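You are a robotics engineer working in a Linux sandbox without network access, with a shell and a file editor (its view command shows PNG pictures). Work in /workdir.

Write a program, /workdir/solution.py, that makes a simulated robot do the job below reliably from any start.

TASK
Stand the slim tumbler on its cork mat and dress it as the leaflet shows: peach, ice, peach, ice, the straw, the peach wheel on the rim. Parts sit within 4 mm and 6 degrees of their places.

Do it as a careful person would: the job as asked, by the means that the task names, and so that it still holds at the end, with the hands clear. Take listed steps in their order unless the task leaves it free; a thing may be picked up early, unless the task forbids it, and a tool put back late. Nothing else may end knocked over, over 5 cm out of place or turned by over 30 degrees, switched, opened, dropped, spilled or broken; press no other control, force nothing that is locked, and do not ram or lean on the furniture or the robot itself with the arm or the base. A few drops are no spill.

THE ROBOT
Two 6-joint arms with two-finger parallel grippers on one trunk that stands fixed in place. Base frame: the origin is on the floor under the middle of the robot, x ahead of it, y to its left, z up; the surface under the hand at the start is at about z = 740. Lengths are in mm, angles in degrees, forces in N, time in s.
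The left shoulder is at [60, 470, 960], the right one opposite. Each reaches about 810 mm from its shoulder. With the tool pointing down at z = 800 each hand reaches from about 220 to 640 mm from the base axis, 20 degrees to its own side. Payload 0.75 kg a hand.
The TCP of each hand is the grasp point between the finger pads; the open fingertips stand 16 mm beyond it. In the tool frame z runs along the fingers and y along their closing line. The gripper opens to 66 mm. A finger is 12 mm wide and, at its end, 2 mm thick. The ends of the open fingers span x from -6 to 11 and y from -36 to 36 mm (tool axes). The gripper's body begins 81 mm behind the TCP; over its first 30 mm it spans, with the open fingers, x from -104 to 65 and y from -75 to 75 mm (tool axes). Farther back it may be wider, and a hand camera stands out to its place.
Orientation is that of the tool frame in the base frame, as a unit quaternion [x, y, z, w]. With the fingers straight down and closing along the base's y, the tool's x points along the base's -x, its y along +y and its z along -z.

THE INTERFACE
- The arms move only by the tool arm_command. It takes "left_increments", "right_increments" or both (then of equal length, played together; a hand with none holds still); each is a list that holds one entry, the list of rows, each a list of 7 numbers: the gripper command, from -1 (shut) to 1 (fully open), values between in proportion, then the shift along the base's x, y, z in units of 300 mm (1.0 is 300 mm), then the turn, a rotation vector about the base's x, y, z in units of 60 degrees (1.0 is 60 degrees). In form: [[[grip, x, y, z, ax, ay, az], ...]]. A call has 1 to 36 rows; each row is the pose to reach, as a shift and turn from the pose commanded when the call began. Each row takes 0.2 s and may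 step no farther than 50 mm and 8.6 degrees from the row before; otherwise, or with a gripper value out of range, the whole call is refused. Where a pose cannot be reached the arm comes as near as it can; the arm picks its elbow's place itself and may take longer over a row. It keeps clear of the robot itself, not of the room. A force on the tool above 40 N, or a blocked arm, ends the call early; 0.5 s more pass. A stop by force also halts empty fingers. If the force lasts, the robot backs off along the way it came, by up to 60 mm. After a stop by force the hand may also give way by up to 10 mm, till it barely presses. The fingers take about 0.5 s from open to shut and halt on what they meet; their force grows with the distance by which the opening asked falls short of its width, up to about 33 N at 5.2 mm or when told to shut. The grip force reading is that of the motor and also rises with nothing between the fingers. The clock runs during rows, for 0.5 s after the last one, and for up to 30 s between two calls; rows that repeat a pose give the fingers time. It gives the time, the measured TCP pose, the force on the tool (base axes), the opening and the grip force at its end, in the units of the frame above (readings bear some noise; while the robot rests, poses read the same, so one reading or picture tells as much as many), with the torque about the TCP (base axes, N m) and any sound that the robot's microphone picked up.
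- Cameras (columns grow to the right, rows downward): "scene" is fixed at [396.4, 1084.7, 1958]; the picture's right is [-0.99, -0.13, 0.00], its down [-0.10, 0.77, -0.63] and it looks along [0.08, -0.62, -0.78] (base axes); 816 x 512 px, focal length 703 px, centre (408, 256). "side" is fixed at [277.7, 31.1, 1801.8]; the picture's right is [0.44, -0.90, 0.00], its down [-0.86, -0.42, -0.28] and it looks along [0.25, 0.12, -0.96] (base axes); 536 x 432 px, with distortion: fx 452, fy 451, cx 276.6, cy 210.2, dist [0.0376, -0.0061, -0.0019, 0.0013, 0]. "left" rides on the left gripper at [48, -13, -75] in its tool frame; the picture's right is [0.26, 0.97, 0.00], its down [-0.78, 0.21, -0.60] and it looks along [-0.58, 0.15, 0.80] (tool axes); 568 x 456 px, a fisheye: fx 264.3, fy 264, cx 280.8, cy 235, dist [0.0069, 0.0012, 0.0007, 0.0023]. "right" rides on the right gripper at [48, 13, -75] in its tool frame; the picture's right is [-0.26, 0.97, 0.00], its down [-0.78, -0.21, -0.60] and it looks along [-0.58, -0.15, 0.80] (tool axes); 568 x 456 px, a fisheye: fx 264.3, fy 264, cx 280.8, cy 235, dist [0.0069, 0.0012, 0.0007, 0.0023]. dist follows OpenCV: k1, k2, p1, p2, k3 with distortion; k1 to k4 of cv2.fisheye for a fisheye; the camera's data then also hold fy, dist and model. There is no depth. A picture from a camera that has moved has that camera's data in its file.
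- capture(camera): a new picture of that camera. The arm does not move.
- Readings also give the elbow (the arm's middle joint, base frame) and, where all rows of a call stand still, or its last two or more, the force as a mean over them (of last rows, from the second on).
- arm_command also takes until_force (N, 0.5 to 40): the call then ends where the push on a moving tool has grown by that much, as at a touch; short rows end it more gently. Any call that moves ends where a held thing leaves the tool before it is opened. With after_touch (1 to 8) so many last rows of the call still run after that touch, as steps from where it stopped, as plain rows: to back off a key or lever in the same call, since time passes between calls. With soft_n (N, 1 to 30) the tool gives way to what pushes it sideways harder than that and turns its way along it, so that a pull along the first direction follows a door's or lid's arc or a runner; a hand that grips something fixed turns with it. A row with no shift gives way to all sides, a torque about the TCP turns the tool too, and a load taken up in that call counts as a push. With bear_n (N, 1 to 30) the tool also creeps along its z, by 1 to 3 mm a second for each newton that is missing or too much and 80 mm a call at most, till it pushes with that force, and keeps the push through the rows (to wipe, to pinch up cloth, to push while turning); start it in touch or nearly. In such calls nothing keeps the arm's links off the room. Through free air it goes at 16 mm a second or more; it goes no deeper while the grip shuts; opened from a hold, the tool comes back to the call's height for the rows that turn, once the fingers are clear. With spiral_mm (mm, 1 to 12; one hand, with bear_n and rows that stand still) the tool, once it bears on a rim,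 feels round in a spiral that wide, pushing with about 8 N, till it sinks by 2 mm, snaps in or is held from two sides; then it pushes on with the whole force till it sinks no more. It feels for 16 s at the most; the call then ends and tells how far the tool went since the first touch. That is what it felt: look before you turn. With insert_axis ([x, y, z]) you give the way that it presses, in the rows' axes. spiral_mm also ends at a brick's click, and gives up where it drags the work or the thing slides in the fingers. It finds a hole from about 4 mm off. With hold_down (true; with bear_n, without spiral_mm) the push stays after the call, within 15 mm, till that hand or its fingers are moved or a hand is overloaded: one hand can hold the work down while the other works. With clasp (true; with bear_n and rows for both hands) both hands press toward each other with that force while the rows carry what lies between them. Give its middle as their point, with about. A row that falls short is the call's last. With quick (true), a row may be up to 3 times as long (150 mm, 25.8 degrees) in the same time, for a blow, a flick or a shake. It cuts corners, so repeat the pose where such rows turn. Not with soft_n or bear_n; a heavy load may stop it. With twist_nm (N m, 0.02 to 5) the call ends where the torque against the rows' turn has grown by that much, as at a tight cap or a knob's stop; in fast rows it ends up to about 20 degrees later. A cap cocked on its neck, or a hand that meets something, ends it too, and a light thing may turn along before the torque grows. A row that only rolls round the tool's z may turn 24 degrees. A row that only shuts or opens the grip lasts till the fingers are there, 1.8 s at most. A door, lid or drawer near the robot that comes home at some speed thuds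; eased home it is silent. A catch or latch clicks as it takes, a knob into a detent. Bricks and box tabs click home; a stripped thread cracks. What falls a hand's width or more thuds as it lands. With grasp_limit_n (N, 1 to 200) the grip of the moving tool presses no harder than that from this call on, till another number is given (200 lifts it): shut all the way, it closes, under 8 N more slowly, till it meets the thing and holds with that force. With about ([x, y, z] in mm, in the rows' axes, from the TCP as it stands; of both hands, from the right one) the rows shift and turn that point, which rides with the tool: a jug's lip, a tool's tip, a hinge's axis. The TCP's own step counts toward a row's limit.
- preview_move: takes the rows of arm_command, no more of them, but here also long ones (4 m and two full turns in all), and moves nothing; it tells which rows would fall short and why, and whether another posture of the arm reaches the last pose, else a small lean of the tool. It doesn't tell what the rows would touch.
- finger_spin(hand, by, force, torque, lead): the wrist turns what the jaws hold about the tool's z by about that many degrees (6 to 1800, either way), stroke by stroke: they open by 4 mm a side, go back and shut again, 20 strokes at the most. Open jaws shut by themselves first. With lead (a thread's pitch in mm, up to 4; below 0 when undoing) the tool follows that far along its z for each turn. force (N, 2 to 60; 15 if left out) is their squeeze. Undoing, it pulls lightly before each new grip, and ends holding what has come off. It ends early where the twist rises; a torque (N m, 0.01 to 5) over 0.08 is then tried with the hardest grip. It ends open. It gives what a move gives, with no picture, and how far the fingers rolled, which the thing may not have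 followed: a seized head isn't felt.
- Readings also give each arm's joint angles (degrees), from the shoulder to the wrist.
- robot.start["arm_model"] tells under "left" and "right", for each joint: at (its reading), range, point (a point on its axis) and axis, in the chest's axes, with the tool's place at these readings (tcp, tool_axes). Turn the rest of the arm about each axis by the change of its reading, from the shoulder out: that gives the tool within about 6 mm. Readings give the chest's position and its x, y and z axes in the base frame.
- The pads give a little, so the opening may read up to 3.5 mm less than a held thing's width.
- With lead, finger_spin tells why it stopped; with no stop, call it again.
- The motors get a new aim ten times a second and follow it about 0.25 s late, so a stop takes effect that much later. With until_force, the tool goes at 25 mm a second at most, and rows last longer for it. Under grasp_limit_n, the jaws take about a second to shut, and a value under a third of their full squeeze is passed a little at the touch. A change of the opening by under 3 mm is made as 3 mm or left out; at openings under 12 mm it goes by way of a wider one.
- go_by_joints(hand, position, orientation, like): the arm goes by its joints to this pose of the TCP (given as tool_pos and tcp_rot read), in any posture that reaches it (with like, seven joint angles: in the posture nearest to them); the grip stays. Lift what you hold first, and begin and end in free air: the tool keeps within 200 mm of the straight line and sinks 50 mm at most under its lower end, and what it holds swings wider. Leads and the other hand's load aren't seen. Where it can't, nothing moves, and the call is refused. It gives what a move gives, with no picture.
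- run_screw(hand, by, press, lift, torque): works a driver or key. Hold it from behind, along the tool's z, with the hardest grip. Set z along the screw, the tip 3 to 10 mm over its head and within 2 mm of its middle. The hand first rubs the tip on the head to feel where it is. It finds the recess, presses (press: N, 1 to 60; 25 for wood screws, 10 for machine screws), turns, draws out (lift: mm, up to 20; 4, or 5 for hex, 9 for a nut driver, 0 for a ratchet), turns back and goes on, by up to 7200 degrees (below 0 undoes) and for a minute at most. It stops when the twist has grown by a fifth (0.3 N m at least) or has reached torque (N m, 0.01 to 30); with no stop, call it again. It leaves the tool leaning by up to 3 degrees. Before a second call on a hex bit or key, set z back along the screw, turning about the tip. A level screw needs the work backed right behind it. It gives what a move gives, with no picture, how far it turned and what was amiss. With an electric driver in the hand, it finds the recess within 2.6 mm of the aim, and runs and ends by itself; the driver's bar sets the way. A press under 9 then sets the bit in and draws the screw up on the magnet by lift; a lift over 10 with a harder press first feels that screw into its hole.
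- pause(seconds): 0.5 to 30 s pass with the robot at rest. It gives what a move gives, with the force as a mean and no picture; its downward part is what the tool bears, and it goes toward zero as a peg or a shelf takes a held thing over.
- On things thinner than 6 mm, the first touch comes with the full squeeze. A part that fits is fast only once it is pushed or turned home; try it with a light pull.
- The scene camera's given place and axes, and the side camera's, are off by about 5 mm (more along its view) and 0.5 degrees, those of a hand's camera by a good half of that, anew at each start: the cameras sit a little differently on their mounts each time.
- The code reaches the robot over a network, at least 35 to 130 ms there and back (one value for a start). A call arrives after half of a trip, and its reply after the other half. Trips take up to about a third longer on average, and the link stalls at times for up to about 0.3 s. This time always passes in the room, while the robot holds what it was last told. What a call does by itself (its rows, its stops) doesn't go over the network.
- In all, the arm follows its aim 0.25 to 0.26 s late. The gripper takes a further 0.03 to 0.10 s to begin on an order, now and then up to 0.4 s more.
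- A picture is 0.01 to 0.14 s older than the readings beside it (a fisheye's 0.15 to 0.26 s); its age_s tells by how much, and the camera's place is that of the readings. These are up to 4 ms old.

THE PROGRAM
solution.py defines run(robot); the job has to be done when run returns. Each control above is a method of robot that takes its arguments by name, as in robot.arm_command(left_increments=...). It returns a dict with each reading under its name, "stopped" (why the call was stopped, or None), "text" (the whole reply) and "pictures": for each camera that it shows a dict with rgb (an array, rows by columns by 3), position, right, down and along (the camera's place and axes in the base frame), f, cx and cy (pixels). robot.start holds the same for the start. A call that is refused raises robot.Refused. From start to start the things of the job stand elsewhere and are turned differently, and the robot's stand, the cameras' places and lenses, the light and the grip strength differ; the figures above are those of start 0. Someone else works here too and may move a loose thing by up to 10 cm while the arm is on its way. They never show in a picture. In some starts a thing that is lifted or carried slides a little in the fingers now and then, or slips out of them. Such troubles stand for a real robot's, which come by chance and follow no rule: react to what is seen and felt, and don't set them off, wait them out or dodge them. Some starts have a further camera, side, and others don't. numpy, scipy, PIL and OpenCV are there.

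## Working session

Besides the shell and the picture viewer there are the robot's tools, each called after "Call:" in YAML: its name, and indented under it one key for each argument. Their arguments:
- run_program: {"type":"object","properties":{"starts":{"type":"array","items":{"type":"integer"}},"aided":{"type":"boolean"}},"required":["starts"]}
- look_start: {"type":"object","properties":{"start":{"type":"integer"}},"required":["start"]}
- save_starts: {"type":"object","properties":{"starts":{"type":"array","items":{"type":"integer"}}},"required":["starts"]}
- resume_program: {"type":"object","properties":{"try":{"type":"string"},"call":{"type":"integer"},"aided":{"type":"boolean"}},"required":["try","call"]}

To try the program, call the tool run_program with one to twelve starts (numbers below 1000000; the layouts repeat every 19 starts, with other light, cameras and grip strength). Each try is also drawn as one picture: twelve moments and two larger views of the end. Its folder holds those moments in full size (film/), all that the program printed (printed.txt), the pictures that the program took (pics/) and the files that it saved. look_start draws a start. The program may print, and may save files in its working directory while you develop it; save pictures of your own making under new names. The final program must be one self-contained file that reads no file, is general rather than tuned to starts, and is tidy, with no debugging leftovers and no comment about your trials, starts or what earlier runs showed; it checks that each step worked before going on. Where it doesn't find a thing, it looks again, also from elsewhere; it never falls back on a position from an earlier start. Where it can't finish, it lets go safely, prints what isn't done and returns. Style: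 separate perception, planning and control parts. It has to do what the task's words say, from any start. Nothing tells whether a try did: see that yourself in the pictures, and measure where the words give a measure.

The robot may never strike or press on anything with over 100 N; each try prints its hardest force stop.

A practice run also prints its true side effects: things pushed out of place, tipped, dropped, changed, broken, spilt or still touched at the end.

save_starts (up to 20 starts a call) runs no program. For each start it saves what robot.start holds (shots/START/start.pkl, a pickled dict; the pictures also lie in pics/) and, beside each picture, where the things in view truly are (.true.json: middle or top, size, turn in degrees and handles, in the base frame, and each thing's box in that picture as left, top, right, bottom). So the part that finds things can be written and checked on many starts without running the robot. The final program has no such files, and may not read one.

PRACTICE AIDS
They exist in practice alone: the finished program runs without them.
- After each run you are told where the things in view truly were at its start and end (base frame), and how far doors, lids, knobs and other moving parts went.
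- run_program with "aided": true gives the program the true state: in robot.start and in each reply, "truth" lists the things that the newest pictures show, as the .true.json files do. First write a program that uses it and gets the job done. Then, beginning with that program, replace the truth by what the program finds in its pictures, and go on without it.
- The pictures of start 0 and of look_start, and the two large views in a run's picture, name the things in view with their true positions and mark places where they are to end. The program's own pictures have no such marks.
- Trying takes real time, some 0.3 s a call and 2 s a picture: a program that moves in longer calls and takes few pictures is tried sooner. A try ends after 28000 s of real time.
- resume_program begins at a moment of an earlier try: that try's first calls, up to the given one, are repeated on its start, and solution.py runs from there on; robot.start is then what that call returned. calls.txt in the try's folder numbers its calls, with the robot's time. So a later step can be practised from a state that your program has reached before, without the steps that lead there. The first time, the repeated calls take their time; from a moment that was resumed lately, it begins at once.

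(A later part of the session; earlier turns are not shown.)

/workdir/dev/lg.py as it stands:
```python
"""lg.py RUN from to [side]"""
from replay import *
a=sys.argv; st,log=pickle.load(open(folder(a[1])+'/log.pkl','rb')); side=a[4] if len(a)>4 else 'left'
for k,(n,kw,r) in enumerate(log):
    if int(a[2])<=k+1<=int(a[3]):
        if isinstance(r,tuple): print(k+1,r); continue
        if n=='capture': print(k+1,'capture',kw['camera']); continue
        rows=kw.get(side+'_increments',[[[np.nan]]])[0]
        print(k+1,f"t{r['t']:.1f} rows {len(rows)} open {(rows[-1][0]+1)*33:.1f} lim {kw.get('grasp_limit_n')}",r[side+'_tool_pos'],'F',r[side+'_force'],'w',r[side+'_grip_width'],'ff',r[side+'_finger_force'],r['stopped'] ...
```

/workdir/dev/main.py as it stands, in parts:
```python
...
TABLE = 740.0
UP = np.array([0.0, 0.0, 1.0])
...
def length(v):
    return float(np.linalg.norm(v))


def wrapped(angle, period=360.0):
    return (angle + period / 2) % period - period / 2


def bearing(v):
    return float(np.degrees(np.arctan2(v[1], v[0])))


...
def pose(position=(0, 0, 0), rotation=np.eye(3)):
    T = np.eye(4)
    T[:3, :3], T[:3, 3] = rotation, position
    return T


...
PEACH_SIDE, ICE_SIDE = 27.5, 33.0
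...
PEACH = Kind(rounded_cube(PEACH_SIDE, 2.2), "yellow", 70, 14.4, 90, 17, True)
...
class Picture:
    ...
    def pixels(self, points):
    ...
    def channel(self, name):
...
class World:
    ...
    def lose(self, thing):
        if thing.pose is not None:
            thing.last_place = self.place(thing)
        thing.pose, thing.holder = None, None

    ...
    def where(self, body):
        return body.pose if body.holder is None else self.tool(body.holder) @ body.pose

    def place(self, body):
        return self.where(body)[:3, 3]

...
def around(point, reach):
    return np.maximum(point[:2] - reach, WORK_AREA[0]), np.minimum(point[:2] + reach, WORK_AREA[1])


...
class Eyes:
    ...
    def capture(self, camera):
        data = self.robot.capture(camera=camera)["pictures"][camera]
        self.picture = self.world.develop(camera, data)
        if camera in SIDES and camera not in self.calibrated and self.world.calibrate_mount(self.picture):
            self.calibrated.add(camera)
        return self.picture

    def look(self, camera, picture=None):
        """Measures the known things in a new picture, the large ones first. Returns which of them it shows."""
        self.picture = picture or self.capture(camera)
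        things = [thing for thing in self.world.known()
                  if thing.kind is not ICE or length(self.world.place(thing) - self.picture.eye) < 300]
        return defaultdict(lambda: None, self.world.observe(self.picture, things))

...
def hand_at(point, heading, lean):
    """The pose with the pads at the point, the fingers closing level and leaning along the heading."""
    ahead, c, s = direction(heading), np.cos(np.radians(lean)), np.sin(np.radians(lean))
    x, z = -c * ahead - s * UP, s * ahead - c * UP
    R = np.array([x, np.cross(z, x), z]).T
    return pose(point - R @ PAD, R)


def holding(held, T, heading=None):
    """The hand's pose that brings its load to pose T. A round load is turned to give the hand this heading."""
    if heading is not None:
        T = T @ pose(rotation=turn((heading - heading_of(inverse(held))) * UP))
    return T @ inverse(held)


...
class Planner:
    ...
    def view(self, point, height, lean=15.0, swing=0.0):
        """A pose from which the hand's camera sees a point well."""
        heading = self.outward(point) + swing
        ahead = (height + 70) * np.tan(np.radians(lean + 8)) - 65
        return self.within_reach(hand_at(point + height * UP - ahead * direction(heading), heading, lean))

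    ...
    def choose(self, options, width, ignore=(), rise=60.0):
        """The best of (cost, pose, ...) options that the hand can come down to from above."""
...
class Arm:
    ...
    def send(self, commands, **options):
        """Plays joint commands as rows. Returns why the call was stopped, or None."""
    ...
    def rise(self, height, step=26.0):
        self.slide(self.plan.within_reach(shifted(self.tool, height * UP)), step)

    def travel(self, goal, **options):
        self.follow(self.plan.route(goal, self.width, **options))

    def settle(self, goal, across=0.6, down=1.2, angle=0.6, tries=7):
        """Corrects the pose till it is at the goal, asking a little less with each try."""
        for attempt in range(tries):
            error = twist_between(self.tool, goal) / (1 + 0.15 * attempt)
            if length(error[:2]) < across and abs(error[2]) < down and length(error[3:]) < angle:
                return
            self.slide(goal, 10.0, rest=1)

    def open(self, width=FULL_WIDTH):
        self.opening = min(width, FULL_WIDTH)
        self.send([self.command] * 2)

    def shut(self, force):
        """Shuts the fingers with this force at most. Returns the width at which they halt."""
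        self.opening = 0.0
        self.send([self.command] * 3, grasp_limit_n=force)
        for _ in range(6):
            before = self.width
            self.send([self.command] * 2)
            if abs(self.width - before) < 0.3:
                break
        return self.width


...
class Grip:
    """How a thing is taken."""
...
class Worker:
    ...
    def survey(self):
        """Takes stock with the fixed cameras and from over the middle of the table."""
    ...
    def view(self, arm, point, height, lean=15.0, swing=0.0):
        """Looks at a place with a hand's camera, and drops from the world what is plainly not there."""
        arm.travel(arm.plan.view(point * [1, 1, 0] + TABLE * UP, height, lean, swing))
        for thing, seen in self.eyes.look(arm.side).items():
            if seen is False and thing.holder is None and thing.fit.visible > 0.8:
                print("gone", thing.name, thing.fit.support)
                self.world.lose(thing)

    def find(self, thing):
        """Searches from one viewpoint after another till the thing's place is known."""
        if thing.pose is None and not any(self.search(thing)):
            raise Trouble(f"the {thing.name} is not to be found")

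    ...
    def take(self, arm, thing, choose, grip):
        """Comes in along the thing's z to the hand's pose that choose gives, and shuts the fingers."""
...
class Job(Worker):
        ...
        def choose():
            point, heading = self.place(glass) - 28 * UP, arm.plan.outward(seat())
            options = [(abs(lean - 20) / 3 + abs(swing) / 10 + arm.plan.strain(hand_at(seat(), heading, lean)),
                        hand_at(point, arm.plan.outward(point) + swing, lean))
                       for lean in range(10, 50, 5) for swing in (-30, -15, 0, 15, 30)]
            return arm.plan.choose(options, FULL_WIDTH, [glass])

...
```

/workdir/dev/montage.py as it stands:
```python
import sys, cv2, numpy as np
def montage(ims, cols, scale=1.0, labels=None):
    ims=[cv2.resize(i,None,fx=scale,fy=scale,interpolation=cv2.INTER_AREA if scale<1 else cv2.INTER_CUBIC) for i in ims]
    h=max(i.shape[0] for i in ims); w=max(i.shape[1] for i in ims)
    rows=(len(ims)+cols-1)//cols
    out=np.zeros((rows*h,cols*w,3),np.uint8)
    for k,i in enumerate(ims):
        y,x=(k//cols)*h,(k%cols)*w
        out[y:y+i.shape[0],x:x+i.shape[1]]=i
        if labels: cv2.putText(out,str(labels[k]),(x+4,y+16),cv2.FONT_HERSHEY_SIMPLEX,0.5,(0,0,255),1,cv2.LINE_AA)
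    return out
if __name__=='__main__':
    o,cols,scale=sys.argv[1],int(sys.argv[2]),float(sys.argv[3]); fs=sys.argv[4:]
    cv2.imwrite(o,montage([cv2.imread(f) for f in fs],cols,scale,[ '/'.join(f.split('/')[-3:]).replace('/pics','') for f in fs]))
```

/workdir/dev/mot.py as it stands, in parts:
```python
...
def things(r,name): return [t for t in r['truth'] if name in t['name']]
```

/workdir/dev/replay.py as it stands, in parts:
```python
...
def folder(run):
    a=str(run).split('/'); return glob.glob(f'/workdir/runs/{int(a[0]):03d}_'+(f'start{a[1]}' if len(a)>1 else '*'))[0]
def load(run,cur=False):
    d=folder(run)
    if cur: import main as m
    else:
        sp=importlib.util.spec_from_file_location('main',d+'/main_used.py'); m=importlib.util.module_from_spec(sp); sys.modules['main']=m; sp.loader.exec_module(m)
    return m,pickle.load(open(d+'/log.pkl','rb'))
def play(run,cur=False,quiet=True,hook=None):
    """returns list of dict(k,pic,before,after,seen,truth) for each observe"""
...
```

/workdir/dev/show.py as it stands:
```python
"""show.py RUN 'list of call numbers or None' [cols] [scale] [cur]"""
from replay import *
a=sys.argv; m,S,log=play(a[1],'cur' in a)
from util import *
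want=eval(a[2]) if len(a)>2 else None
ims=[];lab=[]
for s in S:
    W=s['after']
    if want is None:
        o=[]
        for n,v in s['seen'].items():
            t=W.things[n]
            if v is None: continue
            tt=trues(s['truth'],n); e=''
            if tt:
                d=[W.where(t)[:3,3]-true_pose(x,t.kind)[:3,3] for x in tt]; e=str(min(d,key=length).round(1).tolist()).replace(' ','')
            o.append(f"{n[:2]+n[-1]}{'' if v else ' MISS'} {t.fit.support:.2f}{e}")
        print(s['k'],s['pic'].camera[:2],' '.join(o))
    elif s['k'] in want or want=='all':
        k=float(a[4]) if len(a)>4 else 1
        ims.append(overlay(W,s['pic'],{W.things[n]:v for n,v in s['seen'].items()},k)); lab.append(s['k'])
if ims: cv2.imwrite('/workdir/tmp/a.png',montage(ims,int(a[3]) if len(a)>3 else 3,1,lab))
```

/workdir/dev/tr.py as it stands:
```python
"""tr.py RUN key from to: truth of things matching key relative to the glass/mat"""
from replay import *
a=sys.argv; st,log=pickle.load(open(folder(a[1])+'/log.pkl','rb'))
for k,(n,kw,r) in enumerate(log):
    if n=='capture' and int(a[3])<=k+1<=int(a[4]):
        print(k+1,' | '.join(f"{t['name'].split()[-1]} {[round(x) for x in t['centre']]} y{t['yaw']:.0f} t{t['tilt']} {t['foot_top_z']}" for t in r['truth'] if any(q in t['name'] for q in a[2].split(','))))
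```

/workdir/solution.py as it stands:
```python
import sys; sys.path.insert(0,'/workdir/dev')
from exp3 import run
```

Call:
run_program:
  starts: [0,2,3]
  aided: true

```text
start 0: the program ran to its end; ended at 37 s after 23 calls; force stops 0; side effects: pg wheel broken; picture: runs/019_start0/film.png
truly, at the start (base frame, mm): rimmed cork mat middle [588.0, 239.0, 745.0], turned -75.0 degrees; slim sugared tumbler middle [538.0, 382.0, 820.0], turned -92.0 degrees; peach piece middle [418.0, 125.0, 764.0], turned -91.0 degrees; ice block middle [678.0, 501.0, 760.0], turned -112.0 degrees; peach piece middle [456.0, 69.0, 764.0], turned -111.0 degrees; ice block middle [647.0, 450.0, 760.0], turned -126.0 degrees; peach wheel middle [418.0, 17.0, 786.0], turned -103.0 degrees; striped straw middle [611.0, -86.0, 841.0], turned -90.0 degrees; garnish board middle [430.0, 65.0, 761.0], turned -103.0 degrees
truly, at the end (base frame, mm): rimmed cork mat middle [588.0, 239.0, 745.0], turned -75.0 degrees; slim sugared tumbler middle [538.0, 382.0, 820.0], turned -92.0 degrees; peach piece middle [418.0, 125.0, 764.0], turned -91.0 degrees; ice block middle [678.0, 501.0, 760.0], turned -112.0 degrees; peach piece middle [456.0, 69.0, 764.0], turned -111.0 degrees; ice block middle [647.0, 450.0, 760.0], turned -126.0 degrees; peach wheel middle [419.0, 17.0, 786.0], turned -103.0 degrees; striped straw middle [611.0, -86.0, 841.0], turned -90.0 degrees; garnish board middle [430.0, 65.0, 761.0], turned -103.0 degrees; wooden straw stand middle [609.0, -84.0, 765.0], turned -90.0 degrees; peach cube middle [349.0, -549.0, 753.0], turned -105.0 degrees; cocktail cherry middle [396.0, -561.0, 753.0], turned -78.0 degrees; square fruit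 dish middle [366.0, -579.0, 746.0], turned -105.0 degrees; peach cube middle [383.0, -609.0, 753.0], turned -87.0 degrees
calls 23 pics 6 cpu 4
from 14 lim 1: 4.5/3.4(2.1)

start 2: the program ran to its end; ended at 45 s after 24 calls; force stops 0; side effects: pg wheel broken; picture: runs/019_start2/film.png
truly, at the start (base frame, mm): rimmed cork mat middle [547.0, 239.0, 745.0], turned -102.0 degrees; slim sugared tumbler middle [469.0, 361.0, 820.0], turned -86.0 degrees; peach piece middle [451.0, 75.0, 764.0], turned -128.0 degrees; ice block middle [571.0, 510.0, 760.0], turned -110.0 degrees; peach piece middle [449.0, 8.0, 764.0], turned -148.0 degrees; ice block middle [543.0, 458.0, 760.0], turned -124.0 degrees; peach wheel middle [387.0, -12.0, 786.0], turned -140.0 degrees; striped straw middle [626.0, -135.0, 841.0], turned -140.0 degrees; steel ice pan middle [559.0, 484.0, 746.0], turned -118.0 degrees; garnish board middle [425.0, 20.0, 761.0], turned -140.0 degrees
truly, at the end (base frame, mm): rimmed cork mat middle [547.0, 239.0, 745.0], turned -102.0 degrees; slim sugared tumbler middle [469.0, 361.0, 820.0], turned -86.0 degrees; peach piece middle [451.0, 75.0, 764.0], turned -128.0 degrees; ice block middle [571.0, 510.0, 760.0], turned -110.0 degrees; peach piece middle [449.0, 8.0, 764.0], turned -148.0 degrees; ice block middle [543.0, 458.0, 760.0], turned -124.0 degrees; peach wheel middle [387.0, -11.0, 786.0], turned -140.0 degrees; striped straw middle [626.0, -135.0, 841.0], turned -140.0 degrees; garnish board middle [425.0, 20.0, 761.0], turned -140.0 degrees; wooden straw stand middle [626.0, -132.0, 765.0], turned -140.0 degrees; peach cube middle [349.0, -549.0, 753.0], turned -105.0 degrees; cocktail cherry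 middle [396.0, -561.0, 753.0], turned -78.0 degrees; square fruit dish middle [366.0, -579.0, 746.0], turned -105.0 degrees; peach cube middle [383.0, -609.0, 753.0], turned -87.0 degrees
calls 24 pics 7 cpu 7
from 14 lim 1: 4.4/3.5(2.1)

start 3: the program ran to its end; ended at 39 s after 25 calls; force stops 0; side effects: pg wheel broken; picture: runs/019_start3/film.png
truly, at the start (base frame, mm): rimmed cork mat middle [563.0, 213.0, 745.0], turned -118.0 degrees; slim sugared tumbler middle [519.0, 400.0, 820.0], turned -82.0 degrees; peach piece middle [405.0, 117.0, 764.0], turned -127.0 degrees; ice block middle [598.0, 549.0, 760.0], turned -62.0 degrees; peach piece middle [403.0, 49.0, 764.0], turned -147.0 degrees; ice block middle [618.0, 493.0, 760.0], turned -76.0 degrees; peach wheel middle [342.0, 29.0, 786.0], turned -139.0 degrees; striped straw middle [495.0, -83.0, 841.0], turned -134.0 degrees; garnish board middle [380.0, 62.0, 761.0], turned -139.0 degrees; wooden straw stand middle [494.0, -80.0, 765.0], turned -134.0 degrees
truly, at the end (base frame, mm): rimmed cork mat middle [563.0, 213.0, 745.0], turned -118.0 degrees; slim sugared tumbler middle [519.0, 400.0, 820.0], turned -82.0 degrees; peach piece middle [405.0, 117.0, 764.0], turned -127.0 degrees; ice block middle [598.0, 549.0, 760.0], turned -62.0 degrees; peach piece middle [403.0, 49.0, 764.0], turned -147.0 degrees; ice block middle [618.0, 493.0, 760.0], turned -76.0 degrees; peach wheel middle [342.0, 28.0, 786.0], turned -139.0 degrees; striped straw middle [495.0, -83.0, 841.0], turned -134.0 degrees; garnish board middle [380.0, 62.0, 761.0], turned -139.0 degrees; wooden straw stand middle [494.0, -80.0, 765.0], turned -134.0 degrees; peach cube middle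 [349.0, -549.0, 753.0], turned -105.0 degrees; cocktail cherry middle [396.0, -561.0, 753.0], turned -78.0 degrees; square fruit dish middle [366.0, -579.0, 746.0], turned -105.0 degrees; peach cube middle [383.0, -609.0, 753.0], turned -87.0 degrees
calls 25 pics 6 cpu 4
from 14 lim 1: 4.3/3.2(2.3)
```

```bash
cd /workdir && cat > dev/exp4.py <<'EOF'
import harness
from main import *
out=[]
def entry(robot):
    job=Job(robot); job.survey(); W=job.world; arm=job.left
    spot=job.place(job.mat)*[1,1,0]+[-110,20,TABLE]
    def tr(key,near):
        T=[t for t in robot.capture(camera='left')['truth'] if key in t['name']]
        return min(T,key=lambda t:length(np.array(t['centre'][:2])-near[:2]))
    for name,key,fall in (('peach 1','piece',125),('ice 1','ice b',95)):
      th=job.things[name]; job.find(th); grip=Grip(3,44,PEACH_SIDE,10) if th.kind is PEACH else Grip(6,52,ICE_SIDE,13)
      top=10 if th.kind is PEACH else 10
      for rep in range(2):
       for up,wider,lim in ((4,4,None),(4,40,200),(top,4,None),(top,40,200)):
        ch=lambda: arm.plan.choose([(abs(l-18),hand_at(job.place(th)+up*UP,bearing(W.where(th)[:3,0])+q,l)) for l in (18,24,30,36) for q in (0,90,180,270)],grip.opening,[th])
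        for k in range(3):
            try: job.find(th); job.take(arm,th,ch,grip); break
            except Trouble as e: out.append(str(e))
        arm.rise(45)
        G=holding(th.pose,pose(spot+(fall+15)*UP),0); arm.travel(G); arm.settle(G)
        a=tr(key,spot); arm.opening=min(66,arm.width+wider); arm.send([arm.command]*2,**({'grasp_limit_n':lim} if lim else {})); robot.pause(seconds=1.5); arm.opening=66
        W.lose(th); arm.travel(arm.plan.view(spot,140,25)); b=tr(key,spot)
        out.append(f"{name} up {up} wider {wider}: tilt0 {a['tilt']} d {np.array(b['centre'])-a['centre']} yaw {wrapped(b['yaw']-a['yaw'],90):.0f} tilt {b['tilt']}")
        job.eyes.look('left'); job.eyes.spot(th,around(np.array(b['centre']),20))
      W.lose(th); job.done.add(th); spot=spot+[0,90,0] if length((spot+[0,90,0]-job.place(job.glass))[:2])>110 else spot+[-70,0,0]
def run(robot):
    harness.QUIET=True; harness.run(robot,entry); print('\n'.join(out))
EOF
printf "import sys; sys.path.insert(0,'/workdir/dev')\nfrom exp4 import run\n" > solution.py
```

```text
(no output)
```

Call:
run_program:
  starts: [4]
  aided: true

```text
start 4: the program ran to its end; ended at 171 s after 94 calls; force stops 0; side effects: pg peach1 on the floor; picture: runs/020_start4/film.png
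truly, at the start (base frame, mm): rimmed cork mat middle [574.0, 240.0, 745.0], turned -114.0 degrees; slim sugared tumbler middle [684.0, 384.0, 820.0], turned -123.0 degrees; peach piece middle [458.0, 144.0, 764.0], turned -99.0 degrees; ice block middle [592.0, 536.0, 760.0], turned -95.0 degrees; peach piece middle [489.0, 84.0, 764.0], turned -119.0 degrees; ice block middle [578.0, 479.0, 760.0], turned -109.0 degrees; peach wheel middle [444.0, 37.0, 786.0], turned -111.0 degrees; striped straw middle [574.0, -179.0, 841.0], turned -74.0 degrees; garnish board middle [462.0, 84.0, 761.0], turned -111.0 degrees; wooden straw stand middle [571.0, -178.0, 765.0], turned -74.0 degrees; steel ice pan middle [587.0, 508.0, 746.0], turned -103.0 degrees
truly, at the end (base frame, mm): rimmed cork mat middle [574.0, 240.0, 745.0], turned -114.0 degrees; slim sugared tumbler middle [684.0, 384.0, 820.0], turned -123.0 degrees; peach piece middle [458.0, 144.0, 764.0], turned -99.0 degrees; ice block middle [592.0, 536.0, 760.0], turned -95.0 degrees; peach piece middle [-416.0, 975.0, 14.0], turned 42.0 degrees; ice block middle [578.0, 479.0, 760.0], turned -109.0 degrees; peach wheel middle [444.0, 37.0, 786.0], turned -111.0 degrees; striped straw middle [574.0, -179.0, 841.0], turned -74.0 degrees; peach cube middle [349.0, -548.0, 753.0], turned -105.0 degrees; steel ice pan middle [587.0, 508.0, 746.0], turned -103.0 degrees; cocktail cherry middle [396.0, -561.0, 753.0], turned -78.0 degrees; wooden straw stand middle [571.0, -178.0, 765.0], turned -74.0 degrees; square fruit dish middle [366.0, -579.0, 746.0], turned -105.0 degrees; peach cube middle [384.0, -609.0, 753.0], turned -87.0 degrees
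Traceback (most recent call last):
  File "/workdir/dev/harness.py", line 23, in run
    try: (entry or main.run)(r)
         ~~~~~~~~~~~~~~~~~~~^^^
  File "/workdir/dev/exp4.py", line 20, in entry
    G=holding(th.pose,pose(spot+(fall+15)*UP),0); arm.travel(G); arm.settle(G)
  File "/workdir/dev/main.py", line 770, in holding
    T = T @ pose(rotation=turn((heading - heading_of(inverse(held))) * UP))
                                                     ~~~~~~~^^^^^^
  File "/workdir/dev/main.py", line 75, in inverse
    return pose(-T[:3, :3].T @ T[:3, 3], T[:3, :3].T)
                 ~^^^^^^^^
TypeError: 'NoneType' object is not subscriptable
calls 94 pics 39 cpu 15
peach 1 up 4 wider 4: tilt0 3 d [ -10. -111. -109.] yaw -9 tilt 0
the peach 1 is not to be found
the peach 1 is not to be found
the peach 1 is not to be found
```

```bash
cd /workdir/dev && python lg.py 20 17 40; python tr.py 20 piece 1 50
```

```text
17 t28.5 rows 2 open 44.0 lim None [490.2, 84.9, 779.4] F [-13.7, 9.9, 2.8] w 43.9 ff 0.0 
18 capture left
19 t29.6 rows 2 open 44.0 lim None [489.3, 83.1, 780.7] F [15.7, -11.6, -5.7] w 43.9 ff 0.0 
20 t30.6 rows 2 open 44.0 lim None [488.8, 84.7, 780.6] F [-8.5, 5.6, 0.7] w 43.9 ff 0.0 
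21 t31.5 rows 2 open 44.0 lim None [491.3, 83.7, 781.7] F [1.2, -1.4, 1.5] w 43.9 ff 0.1 
22 t33.9 rows 3 open 0.0 lim 3 [492.0, 83.2, 782.0] F [3.3, -2.7, 2.5] w 26.6 ff 3.7 
23 t34.8 rows 2 open 0.0 lim None [492.0, 83.2, 782.0] F [3.3, -3.0, 2.5] w 26.4 ff 3.4 
24 t36.2 rows 4 open 0.0 lim None [490.1, 85.0, 824.5] F [1.6, -0.9, -6.4] w 26.4 ff 3.9 
25 t42.8 rows 30 open 0.0 lim None [468.1, 252.1, 904.5] F [10.4, -5.8, -2.5] w 26.4 ff 3.6 
26 t43.8 rows 2 open 0.0 lim None [464.3, 255.4, 895.5] F [-7.5, 5.1, -0.3] w 26.4 ff 3.7 
27 t44.7 rows 2 open 0.0 lim None [467.8, 254.8, 895.9] F [-7.6, 4.9, -1.1] w 26.4 ff 2.7 
28 capture left
29 t45.9 rows 2 open 30.4 lim None [468.3, 254.3, 896.0] F [0.9, -1.3, 2.2] w 30.5 ff 0.0 
30 t48.0 rows 1 open nan lim None [468.3, 254.4, 895.9] F [-0.8, -1.1, 2.1] w 30.5 ff 0.2 
31 t50.3 rows 9 open 66.0 lim None [403.3, 288.9, 894.0] F [3.9, -3.0, 1.6] w 66.0 ff 0.0 
32 capture left
33 capture left
34 t53.2 rows 10 open 66.0 lim None [408.9, 136.3, 888.5] F [-2.6, 2.6, 3.1] w 66.0 ff 0.1 
35 capture left
36 t56.4 rows 12 open 66.0 lim None [388.1, 100.9, 865.5] F [0.5, -0.8, 4.2] w 66.0 ff 0.0 
37 capture left
38 t61.0 rows 19 open 66.0 lim None [441.3, 156.3, 864.7] F [0.8, 0.1, 5.2] w 66.0 ff 0.0 
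39 capture left
40 t65.0 rows 16 open 66.0 lim None [427.2, 276.7, 955.0] F [9.5, -5.5, -0.8] w 66.0 ff 0.1 
3 piece [458, 144, 764] y-99 t0 [750.0, 779.0] | piece [489, 84, 764] y-119 t0 [750.0, 779.0]
5 piece [458, 144, 764] y-99 t0 [750.0, 779.0] | piece [489, 84, 764] y-119 t0 [750.0, 779.0]
7 piece [458, 144, 764] y-99 t0 [750.0, 779.0] | piece [489, 84, 764] y-119 t0 [750.0, 779.0]
9 piece [458, 144, 764] y-99 t0 [750.0, 779.0] | piece [489, 84, 764] y-119 t0 [750.0, 779.0]
14 piece [458, 144, 764] y-99 t0 [750.0, 779.0] | piece [489, 84, 764] y-119 t0 [750.0, 779.0]
18 piece [458, 144, 764] y-99 t0 [750.0, 779.0] | piece [489, 84, 764] y-119 t0 [750.0, 779.0]
28 piece [458, 144, 764] y-99 t0 [750.0, 779.0] | piece [468, 255, 873] y0 t3 [858.0, 888.0]
32 piece [458, 144, 764] y-99 t0 [750.0, 779.0] | piece [-416, 975, 14] y42 t92 [-1.0, 29.0]
33 piece [458, 144, 764] y-99 t0 [750.0, 779.0] | piece [-416, 975, 14] y42 t92 [-1.0, 29.0]
35 piece [458, 144, 764] y-99 t0 [750.0, 779.0] | piece [-416, 975, 14] y42 t92 [-1.0, 29.0]
37 piece [458, 144, 764] y-99 t0 [750.0, 779.0] | piece [-416, 975, 14] y42 t92 [-1.0, 29.0]
39 piece [458, 144, 764] y-99 t0 [750.0, 779.0] | piece [-416, 975, 14] y42 t92 [-1.0, 29.0]
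41 piece [458, 144, 764] y-99 t0 [750.0, 779.0] | piece [-416, 975, 14] y42 t92 [-1.0, 29.0]
43 piece [458, 144, 764] y-99 t0 [750.0, 779.0] | piece [-416, 975, 14] y42 t92 [-1.0, 29.0]
45 piece [458, 144, 764] y-99 t0 [750.0, 779.0] | piece [-416, 975, 14] y42 t92 [-1.0, 29.0]
47 piece [458, 144, 764] y-99 t0 [750.0, 779.0] | piece [-416, 975, 14] y42 t92 [-1.0, 29.0]
49 piece [458, 144, 764] y-99 t0 [750.0, 779.0] | piece [-416, 975, 14] y42 t92 [-1.0, 29.0]
```

View /workdir/runs/020_start4/film.png

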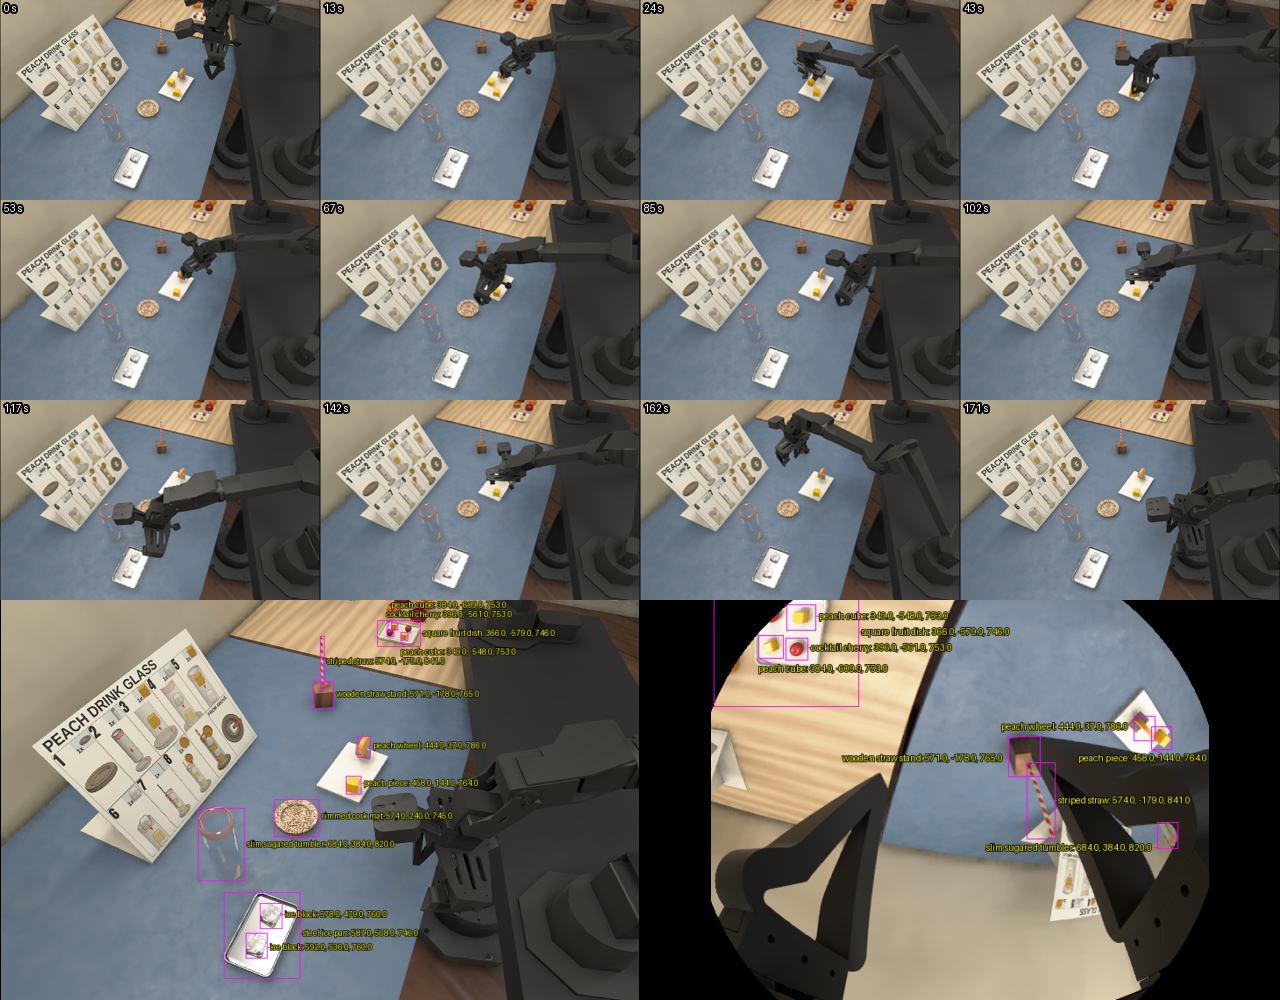

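```bash
cd /workdir/dev && python - <<EOF
from replay import *
st,log=pickle.load(open(folder(20)+'/log.pkl','rb'))
for k in (29,30,31): 
    r=log[k-1][2]; print(k,[l for l in r['text'].split('\n') if not l.startswith(('left_','right_','chest'))], [x for x in r.keys() if not x.startswith(('left_','right_','chest'))])
print([t for t in log[27][2]['truth'] if 'piece' in t['name']])
st,log=pickle.load(open(folder(12)+'/log.pkl','rb'))
for k,(n,kw,r) in enumerate(log):
    if n!='capture':
        l=[l for l in r['text'].split('\n') if not l.startswith(('left','right','chest','t:'))]
        if l: print(k+1,l)
EOF
sed -n 1,40p /workdir/runs/012_start0/printed.txt | cut -c1-150
```

```text
29 ['t: 45.9', "left joints allow a turn about the tool's z of: [210.0, -130.0]", 'heard: thud'] ['stopped', 'text', 't', "left joints allow a turn about the tool's z of", 'heard', 'truth', 'pictures']
30 ['t: 48.0', 'heard: thud, thud'] ['stopped', 'text', 't', 'heard', 'truth', 'pictures']
31 ['t: 50.3', "left joints allow a turn about the tool's z of: [170.0, -170.0]"] ['stopped', 'text', 't', "left joints allow a turn about the tool's z of", 'truth', 'pictures']
[{'name': 'peach piece', 'centre': [458.0, 144.0, 764.0], 'size': [29.0, 29.0, 29.0], 'yaw': -99.0, 'tilt': 0, 'foot_top_z': [750.0, 779.0]}, {'name': 'peach piece', 'centre': [468.0, 255.0, 873.0], 'size': [29.0, 29.0, 29.0], 'yaw': 0.0, 'tilt': 3, 'foot_top_z': [858.0, 888.0]}]
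84 ['heard: thud']
125 ['heard: thud']
[21] took glass off [ 1.9 -0.1 -0. ] width 57.0
[46] glass offset [-0.4 -1.  -0.4] tilt 0.7054943099867275
[63] took peach 1 off [-0.1 -0.7 -0. ] width 26.1
[83] drop [ 0.2 -0.6  3.8] lean 18.879602746817383
[87] in glass True 1.0 1.0 (array([   2.2,    4. , -132.3]), 42.6692491433067)
[109] took ice 1 off [-0.2 -0.7 -1. ] width 30.9
[113] slid? ice 1 True
[120] slid? ice 1 True
[124] drop [-0.3  0.3  3.6] lean 19.414083131308914
[128] in glass False 1.0 0.43137254901960786 False
[147] took peach 2 off [-0.  -0.3 -0.9] width 26.7
[168] drop [ 0.9 -2.1  4.6] lean 18.45448152860802
[172] in glass True 1.0 0.9215686274509803 (array([  1.3,   9. , -70.4]), -5.461169296209795)
[193] took ice 2 off [ 1.8 -2.3  0.4] width 31.5
[208] drop [0.4 0.1 2.6] lean 21.70526770163819
[212] in glass False 1.0 0.38028169014084506 False
[232] took straw off [1.7 1.4 0.2] width 4.8
[255] took straw off [ 0.8 -0.1  0.7] width 4.5
[267] straw -8 [43.1  0.5 85.6] [-0.5  0.  -0.9] 0.85 0.9915966386554622
[273] straw -8 [43.   0.5 85.6] [-0.5  0.  -0.9] 0.85 0.9411764705882353
[279] straw 15 [42.8  0.6 85.6] [-0.5  0.  -0.9] 0.85 0.9747899159663865
[284] straw 40 [42.8  0.6 85.7] [-0.5  0.  -0.9] 0.6285714285714286 0.9772727272727273
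[290] straw 75 [42.3  0.5 86.1] [-0.5  0.  -0.9] 0.5214285714285715 0.9041095890410958
[296] straw 110 [42.3  0.6 86.1] [-0.5  0.  -0.9] 0.375886524822695 0.9056603773584906
[302] straw 143.0 [42.1  0.6 86.3] [-0.5  0.  -0.9] 0.22695035460992907 0.9375
[306] straw False [  1.7  20.9 -47.7]
[328] took wheel off [-0.5  0.8 -0.7] width 4.2
[329] Trying again, as the fingers did not close on the wheel.
[350] took wheel off [ 0.3 -0.3  0.8] width 4.2
[351] Trying again, as the fingers did not close on the wheel.
[359] Trying again, as the wheel is no longer in its place.
[376] took wheel off [ 0.7 -0.5 -0.1] width 4.2
[377] Trying again, as the fingers did not close on the wheel.
[397] took wheel off [-0.7  0.1 -0.1] width 4.2
[398] Trying again, as the fingers did not close on the wheel.
[398] Not done: the wheel
calls 398 pics 94 cpu 21
```

```bash
cd /workdir/dev && python show.py 12 "[107,112,113,116,120,128,196,199,204,212]" 4 0.75 2>&1 | tail -3; python - <<EOF
from replay import *
st,log=pickle.load(open(folder(12)+'/log.pkl','rb'))
print([k+1 for k,l in enumerate(log) if l[0]=='capture' and 100<k<215])
EOF
```

```text
[105, 111, 113, 116, 120, 128, 130, 132, 134, 136, 142, 145, 149, 151, 157, 163, 172, 174, 176, 181, 187, 195, 197, 201, 207, 212, 215]
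```

View /workdir/tmp/a.png

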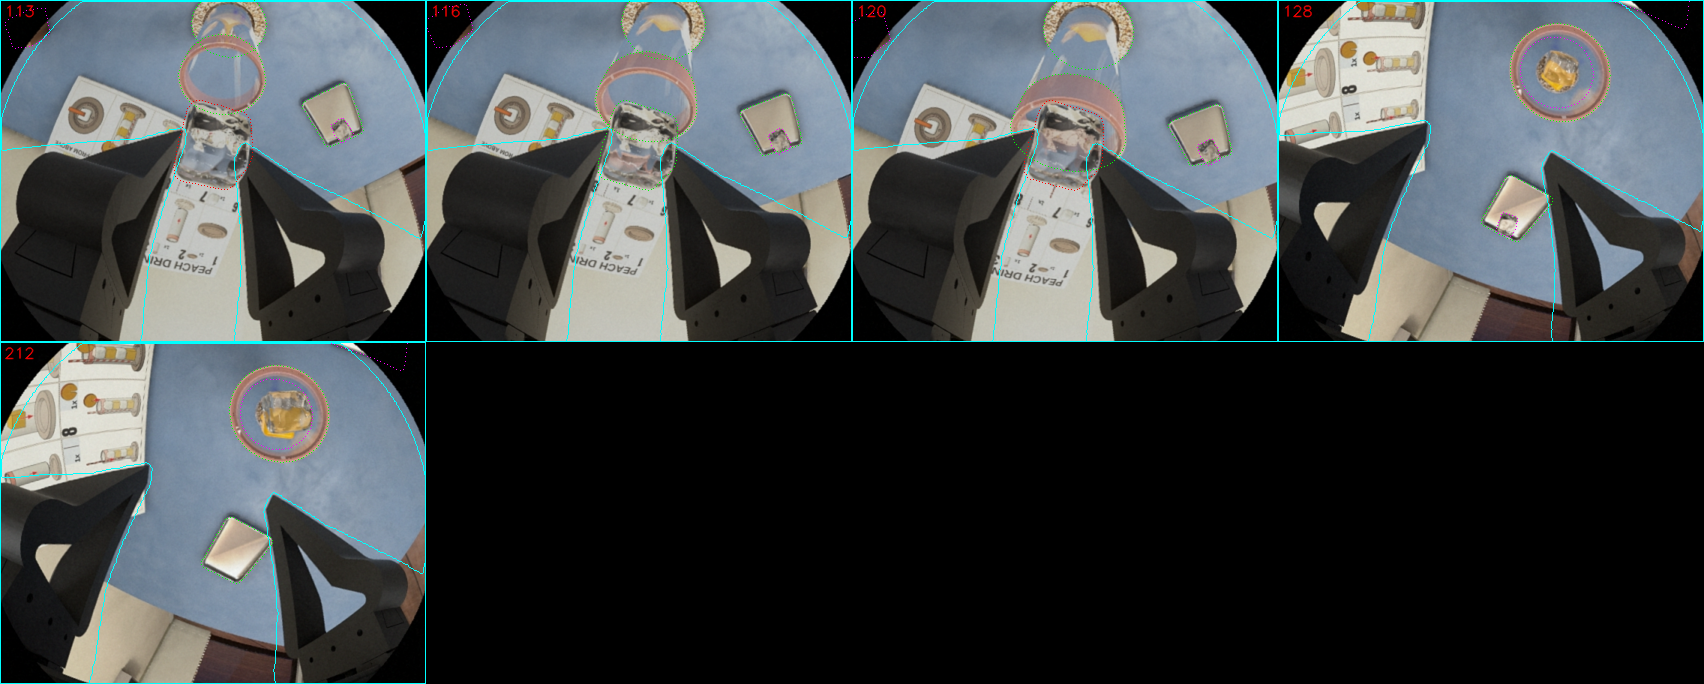

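```bash
cd /workdir/dev && python - <<EOF
from replay import *
st,log=pickle.load(open(folder(12)+'/log.pkl','rb'))
for k in (87,128,172,212,290,296,302,306):
    T=log[k-1][2]['truth']; g=[t for t in T if 'tumbler' in t['name']][0]['centre']
    print(k,g,' | '.join(f"{t['name'][:5]} {np.subtract(t['centre'],g).astype(int).tolist()} y{t['yaw']:.0f} t{t['tilt']} {t['size']}" for t in sorted(T,key=lambda t:t['centre'][2]) if ('piece' in t['name'] or 'ice b' in t['name'] or 'striped' in t['name']) and abs(t['centre'][1]-g[1])<60))
EOF
python -c "import mujoco" 2>&1 | tail -1; ls /workdir/tmp | head -50
```

```text
87 [587.0, 239.0, 825.0] peach [1, 4, -52] y43 t0 [29.0, 29.0, 29.0]
128 [587.0, 239.0, 825.0] peach [1, 4, -52] y43 t0 [29.0, 29.0, 29.0] | ice b [-4, -5, -22] y-40 t99 [34.0, 33.0, 34.0]
172 [587.0, 239.0, 825.0] peach [1, 4, -52] y43 t0 [29.0, 29.0, 29.0] | ice b [-3, -5, -22] y-57 t97 [34.0, 33.0, 34.0] | peach [1, 7, 8] y-97 t13 [29.0, 29.0, 29.0]
212 [587.0, 239.0, 825.0] peach [1, 4, -52] y43 t0 [29.0, 29.0, 29.0] | ice b [-3, -5, -22] y-57 t97 [34.0, 33.0, 34.0] | peach [0, 7, 8] y-99 t9 [29.0, 29.0, 29.0] | ice b [-7, -2, 39] y-85 t14 [34.0, 33.0, 34.0]
290 [587.0, 239.0, 825.0] peach [1, 4, -52] y44 t0 [29.0, 29.0, 29.0] | ice b [-4, -6, -23] y-54 t97 [34.0, 33.0, 34.0] | peach [1, 5, 8] y-98 t28 [29.0, 29.0, 29.0] | ice b [0, -7, 40] y-91 t24 [34.0, 33.0, 34.0] | strip [-4, 20, 111] y35 t2 [6.0, 6.0, 190.0]
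296 [587.0, 239.0, 825.0] peach [1, 4, -52] y44 t0 [29.0, 29.0, 29.0] | ice b [-4, -6, -22] y-55 t97 [34.0, 33.0, 34.0] | peach [1, 5, 9] y-98 t26 [29.0, 29.0, 29.0] | ice b [0, -7, 41] y-91 t26 [34.0, 33.0, 34.0] | strip [-4, 21, 113] y35 t2 [6.0, 6.0, 190.0]
302 [587.0, 239.0, 825.0] peach [1, 4, -52] y44 t0 [29.0, 29.0, 29.0] | ice b [-4, -6, -22] y-55 t97 [34.0, 33.0, 34.0] | peach [1, 5, 8] y-98 t25 [29.0, 29.0, 29.0] | ice b [0, -7, 41] y-91 t25 [34.0, 33.0, 34.0] | strip [-3, 20, 114] y36 t2 [6.0, 6.0, 190.0]
306 [587.0, 239.0, 825.0] peach [1, 4, -52] y44 t0 [29.0, 29.0, 29.0] | ice b [-4, -6, -22] y-57 t97 [34.0, 33.0, 34.0] | peach [1, 8, 8] y-96 t8 [29.0, 29.0, 29.0] | ice b [0, -7, 39] y-92 t21 [34.0, 33.0, 34.0] | strip [-35, -2, 100] y-10 t36 [6.0, 6.0, 190.0]
a.png
b.png
fr.pkl
fr_12.pkl
fr_7_1.pkl
ice.pkl
m1.png
m2.png
```

```bash
cd /workdir/dev && python - <<EOF
from replay import *
from util import *
m,S,log=play(12)
ims=[];lab=[]
for s in S:
    if s['k'] in (87,128,172,212):
        W=s['after']; pic=s['pic']; g=W.place(W.things['glass']); u=pic.pixels(g-60*UP).round().astype(int)
        raw=np.array(pic.data['rgb'])[...,::-1]
        c=cv2.resize(np.ascontiguousarray(raw[u[1]-70:u[1]+70,u[0]-70:u[0]+70]),None,fx=3,fy=3,interpolation=cv2.INTER_CUBIC); ims.append(c); lab.append(s['k'])
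        print(s['k'],pic.eye-g)
for s in S:
    if s['k'] in (87,128,172,212):
        W=s['after']; pic=s['pic']; g=W.place(W.things['glass']); u=pic.pixels(g-60*UP).round().astype(int)
        ch=np.stack([pic.channel('warm')*3,pic.channel('rough')*2.5,pic.channel('yellow')*1.5],-1).clip(0,255).astype(np.uint8)
        ims.append(cv2.resize(np.ascontiguousarray(ch[u[1]-70:u[1]+70,u[0]-70:u[0]+70]),None,fx=3,fy=3,interpolation=cv2.INTER_CUBIC)); lab.append('B warm G rough R yellow')
cv2.imwrite('/workdir/tmp/a.png',montage(ims,4,1,lab))
EOF
```

```text
87 [  3.28  -2.2  122.12]
128 [  2.43  -1.   120.64]
172 [  3.03  -0.47 120.24]
212 [  2.06  -0.17 121.88]
```

View /workdir/tmp/a.png

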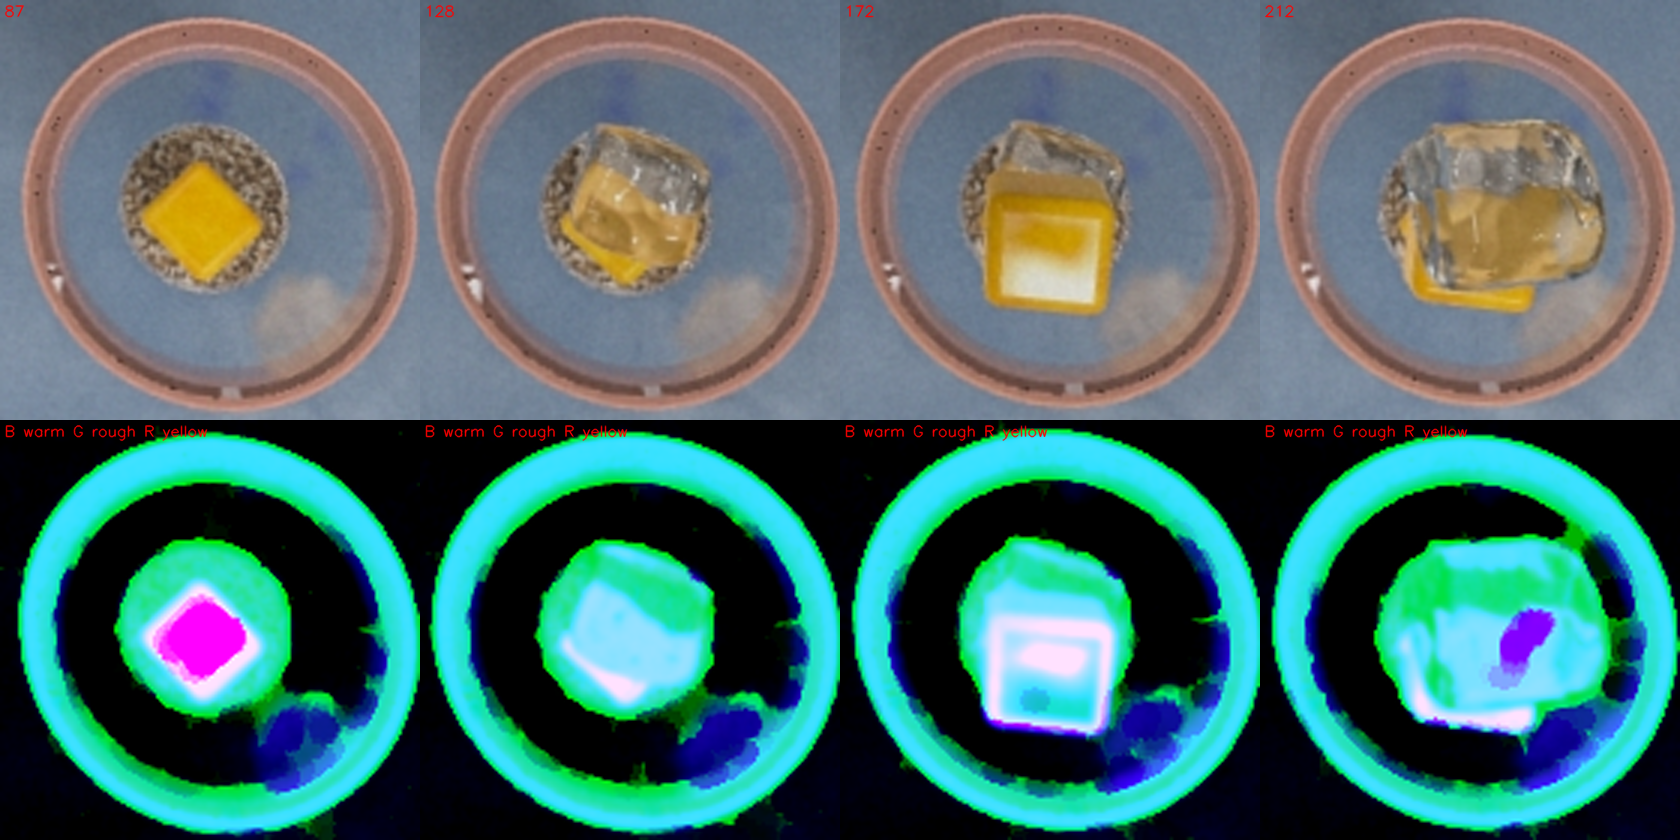

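```bash
cd /workdir/dev && python - <<EOF
from replay import *
from util import *
st,log=pickle.load(open(folder(12)+'/log.pkl','rb'))
ks=[k+1 for k,l in enumerate(log) if l[0]=='capture' and 255<k<307]; print(ks)
ims=[]
ks=ks[1:2]+ks[3:]
for k in ks:
    raw=np.array(log[k-1][2]['pictures']['left']['rgb'])[...,::-1]
    ims.append(cv2.resize(np.ascontiguousarray(raw[0:330,230:370]),None,fx=1.5,fy=1.5,interpolation=cv2.INTER_CUBIC))
cv2.imwrite('/workdir/tmp/a.png',montage(ims[:8],8,1,ks[:8]))
EOF
```

```text
[258, 260, 262, 268, 274, 280, 285, 291, 297, 306]
```

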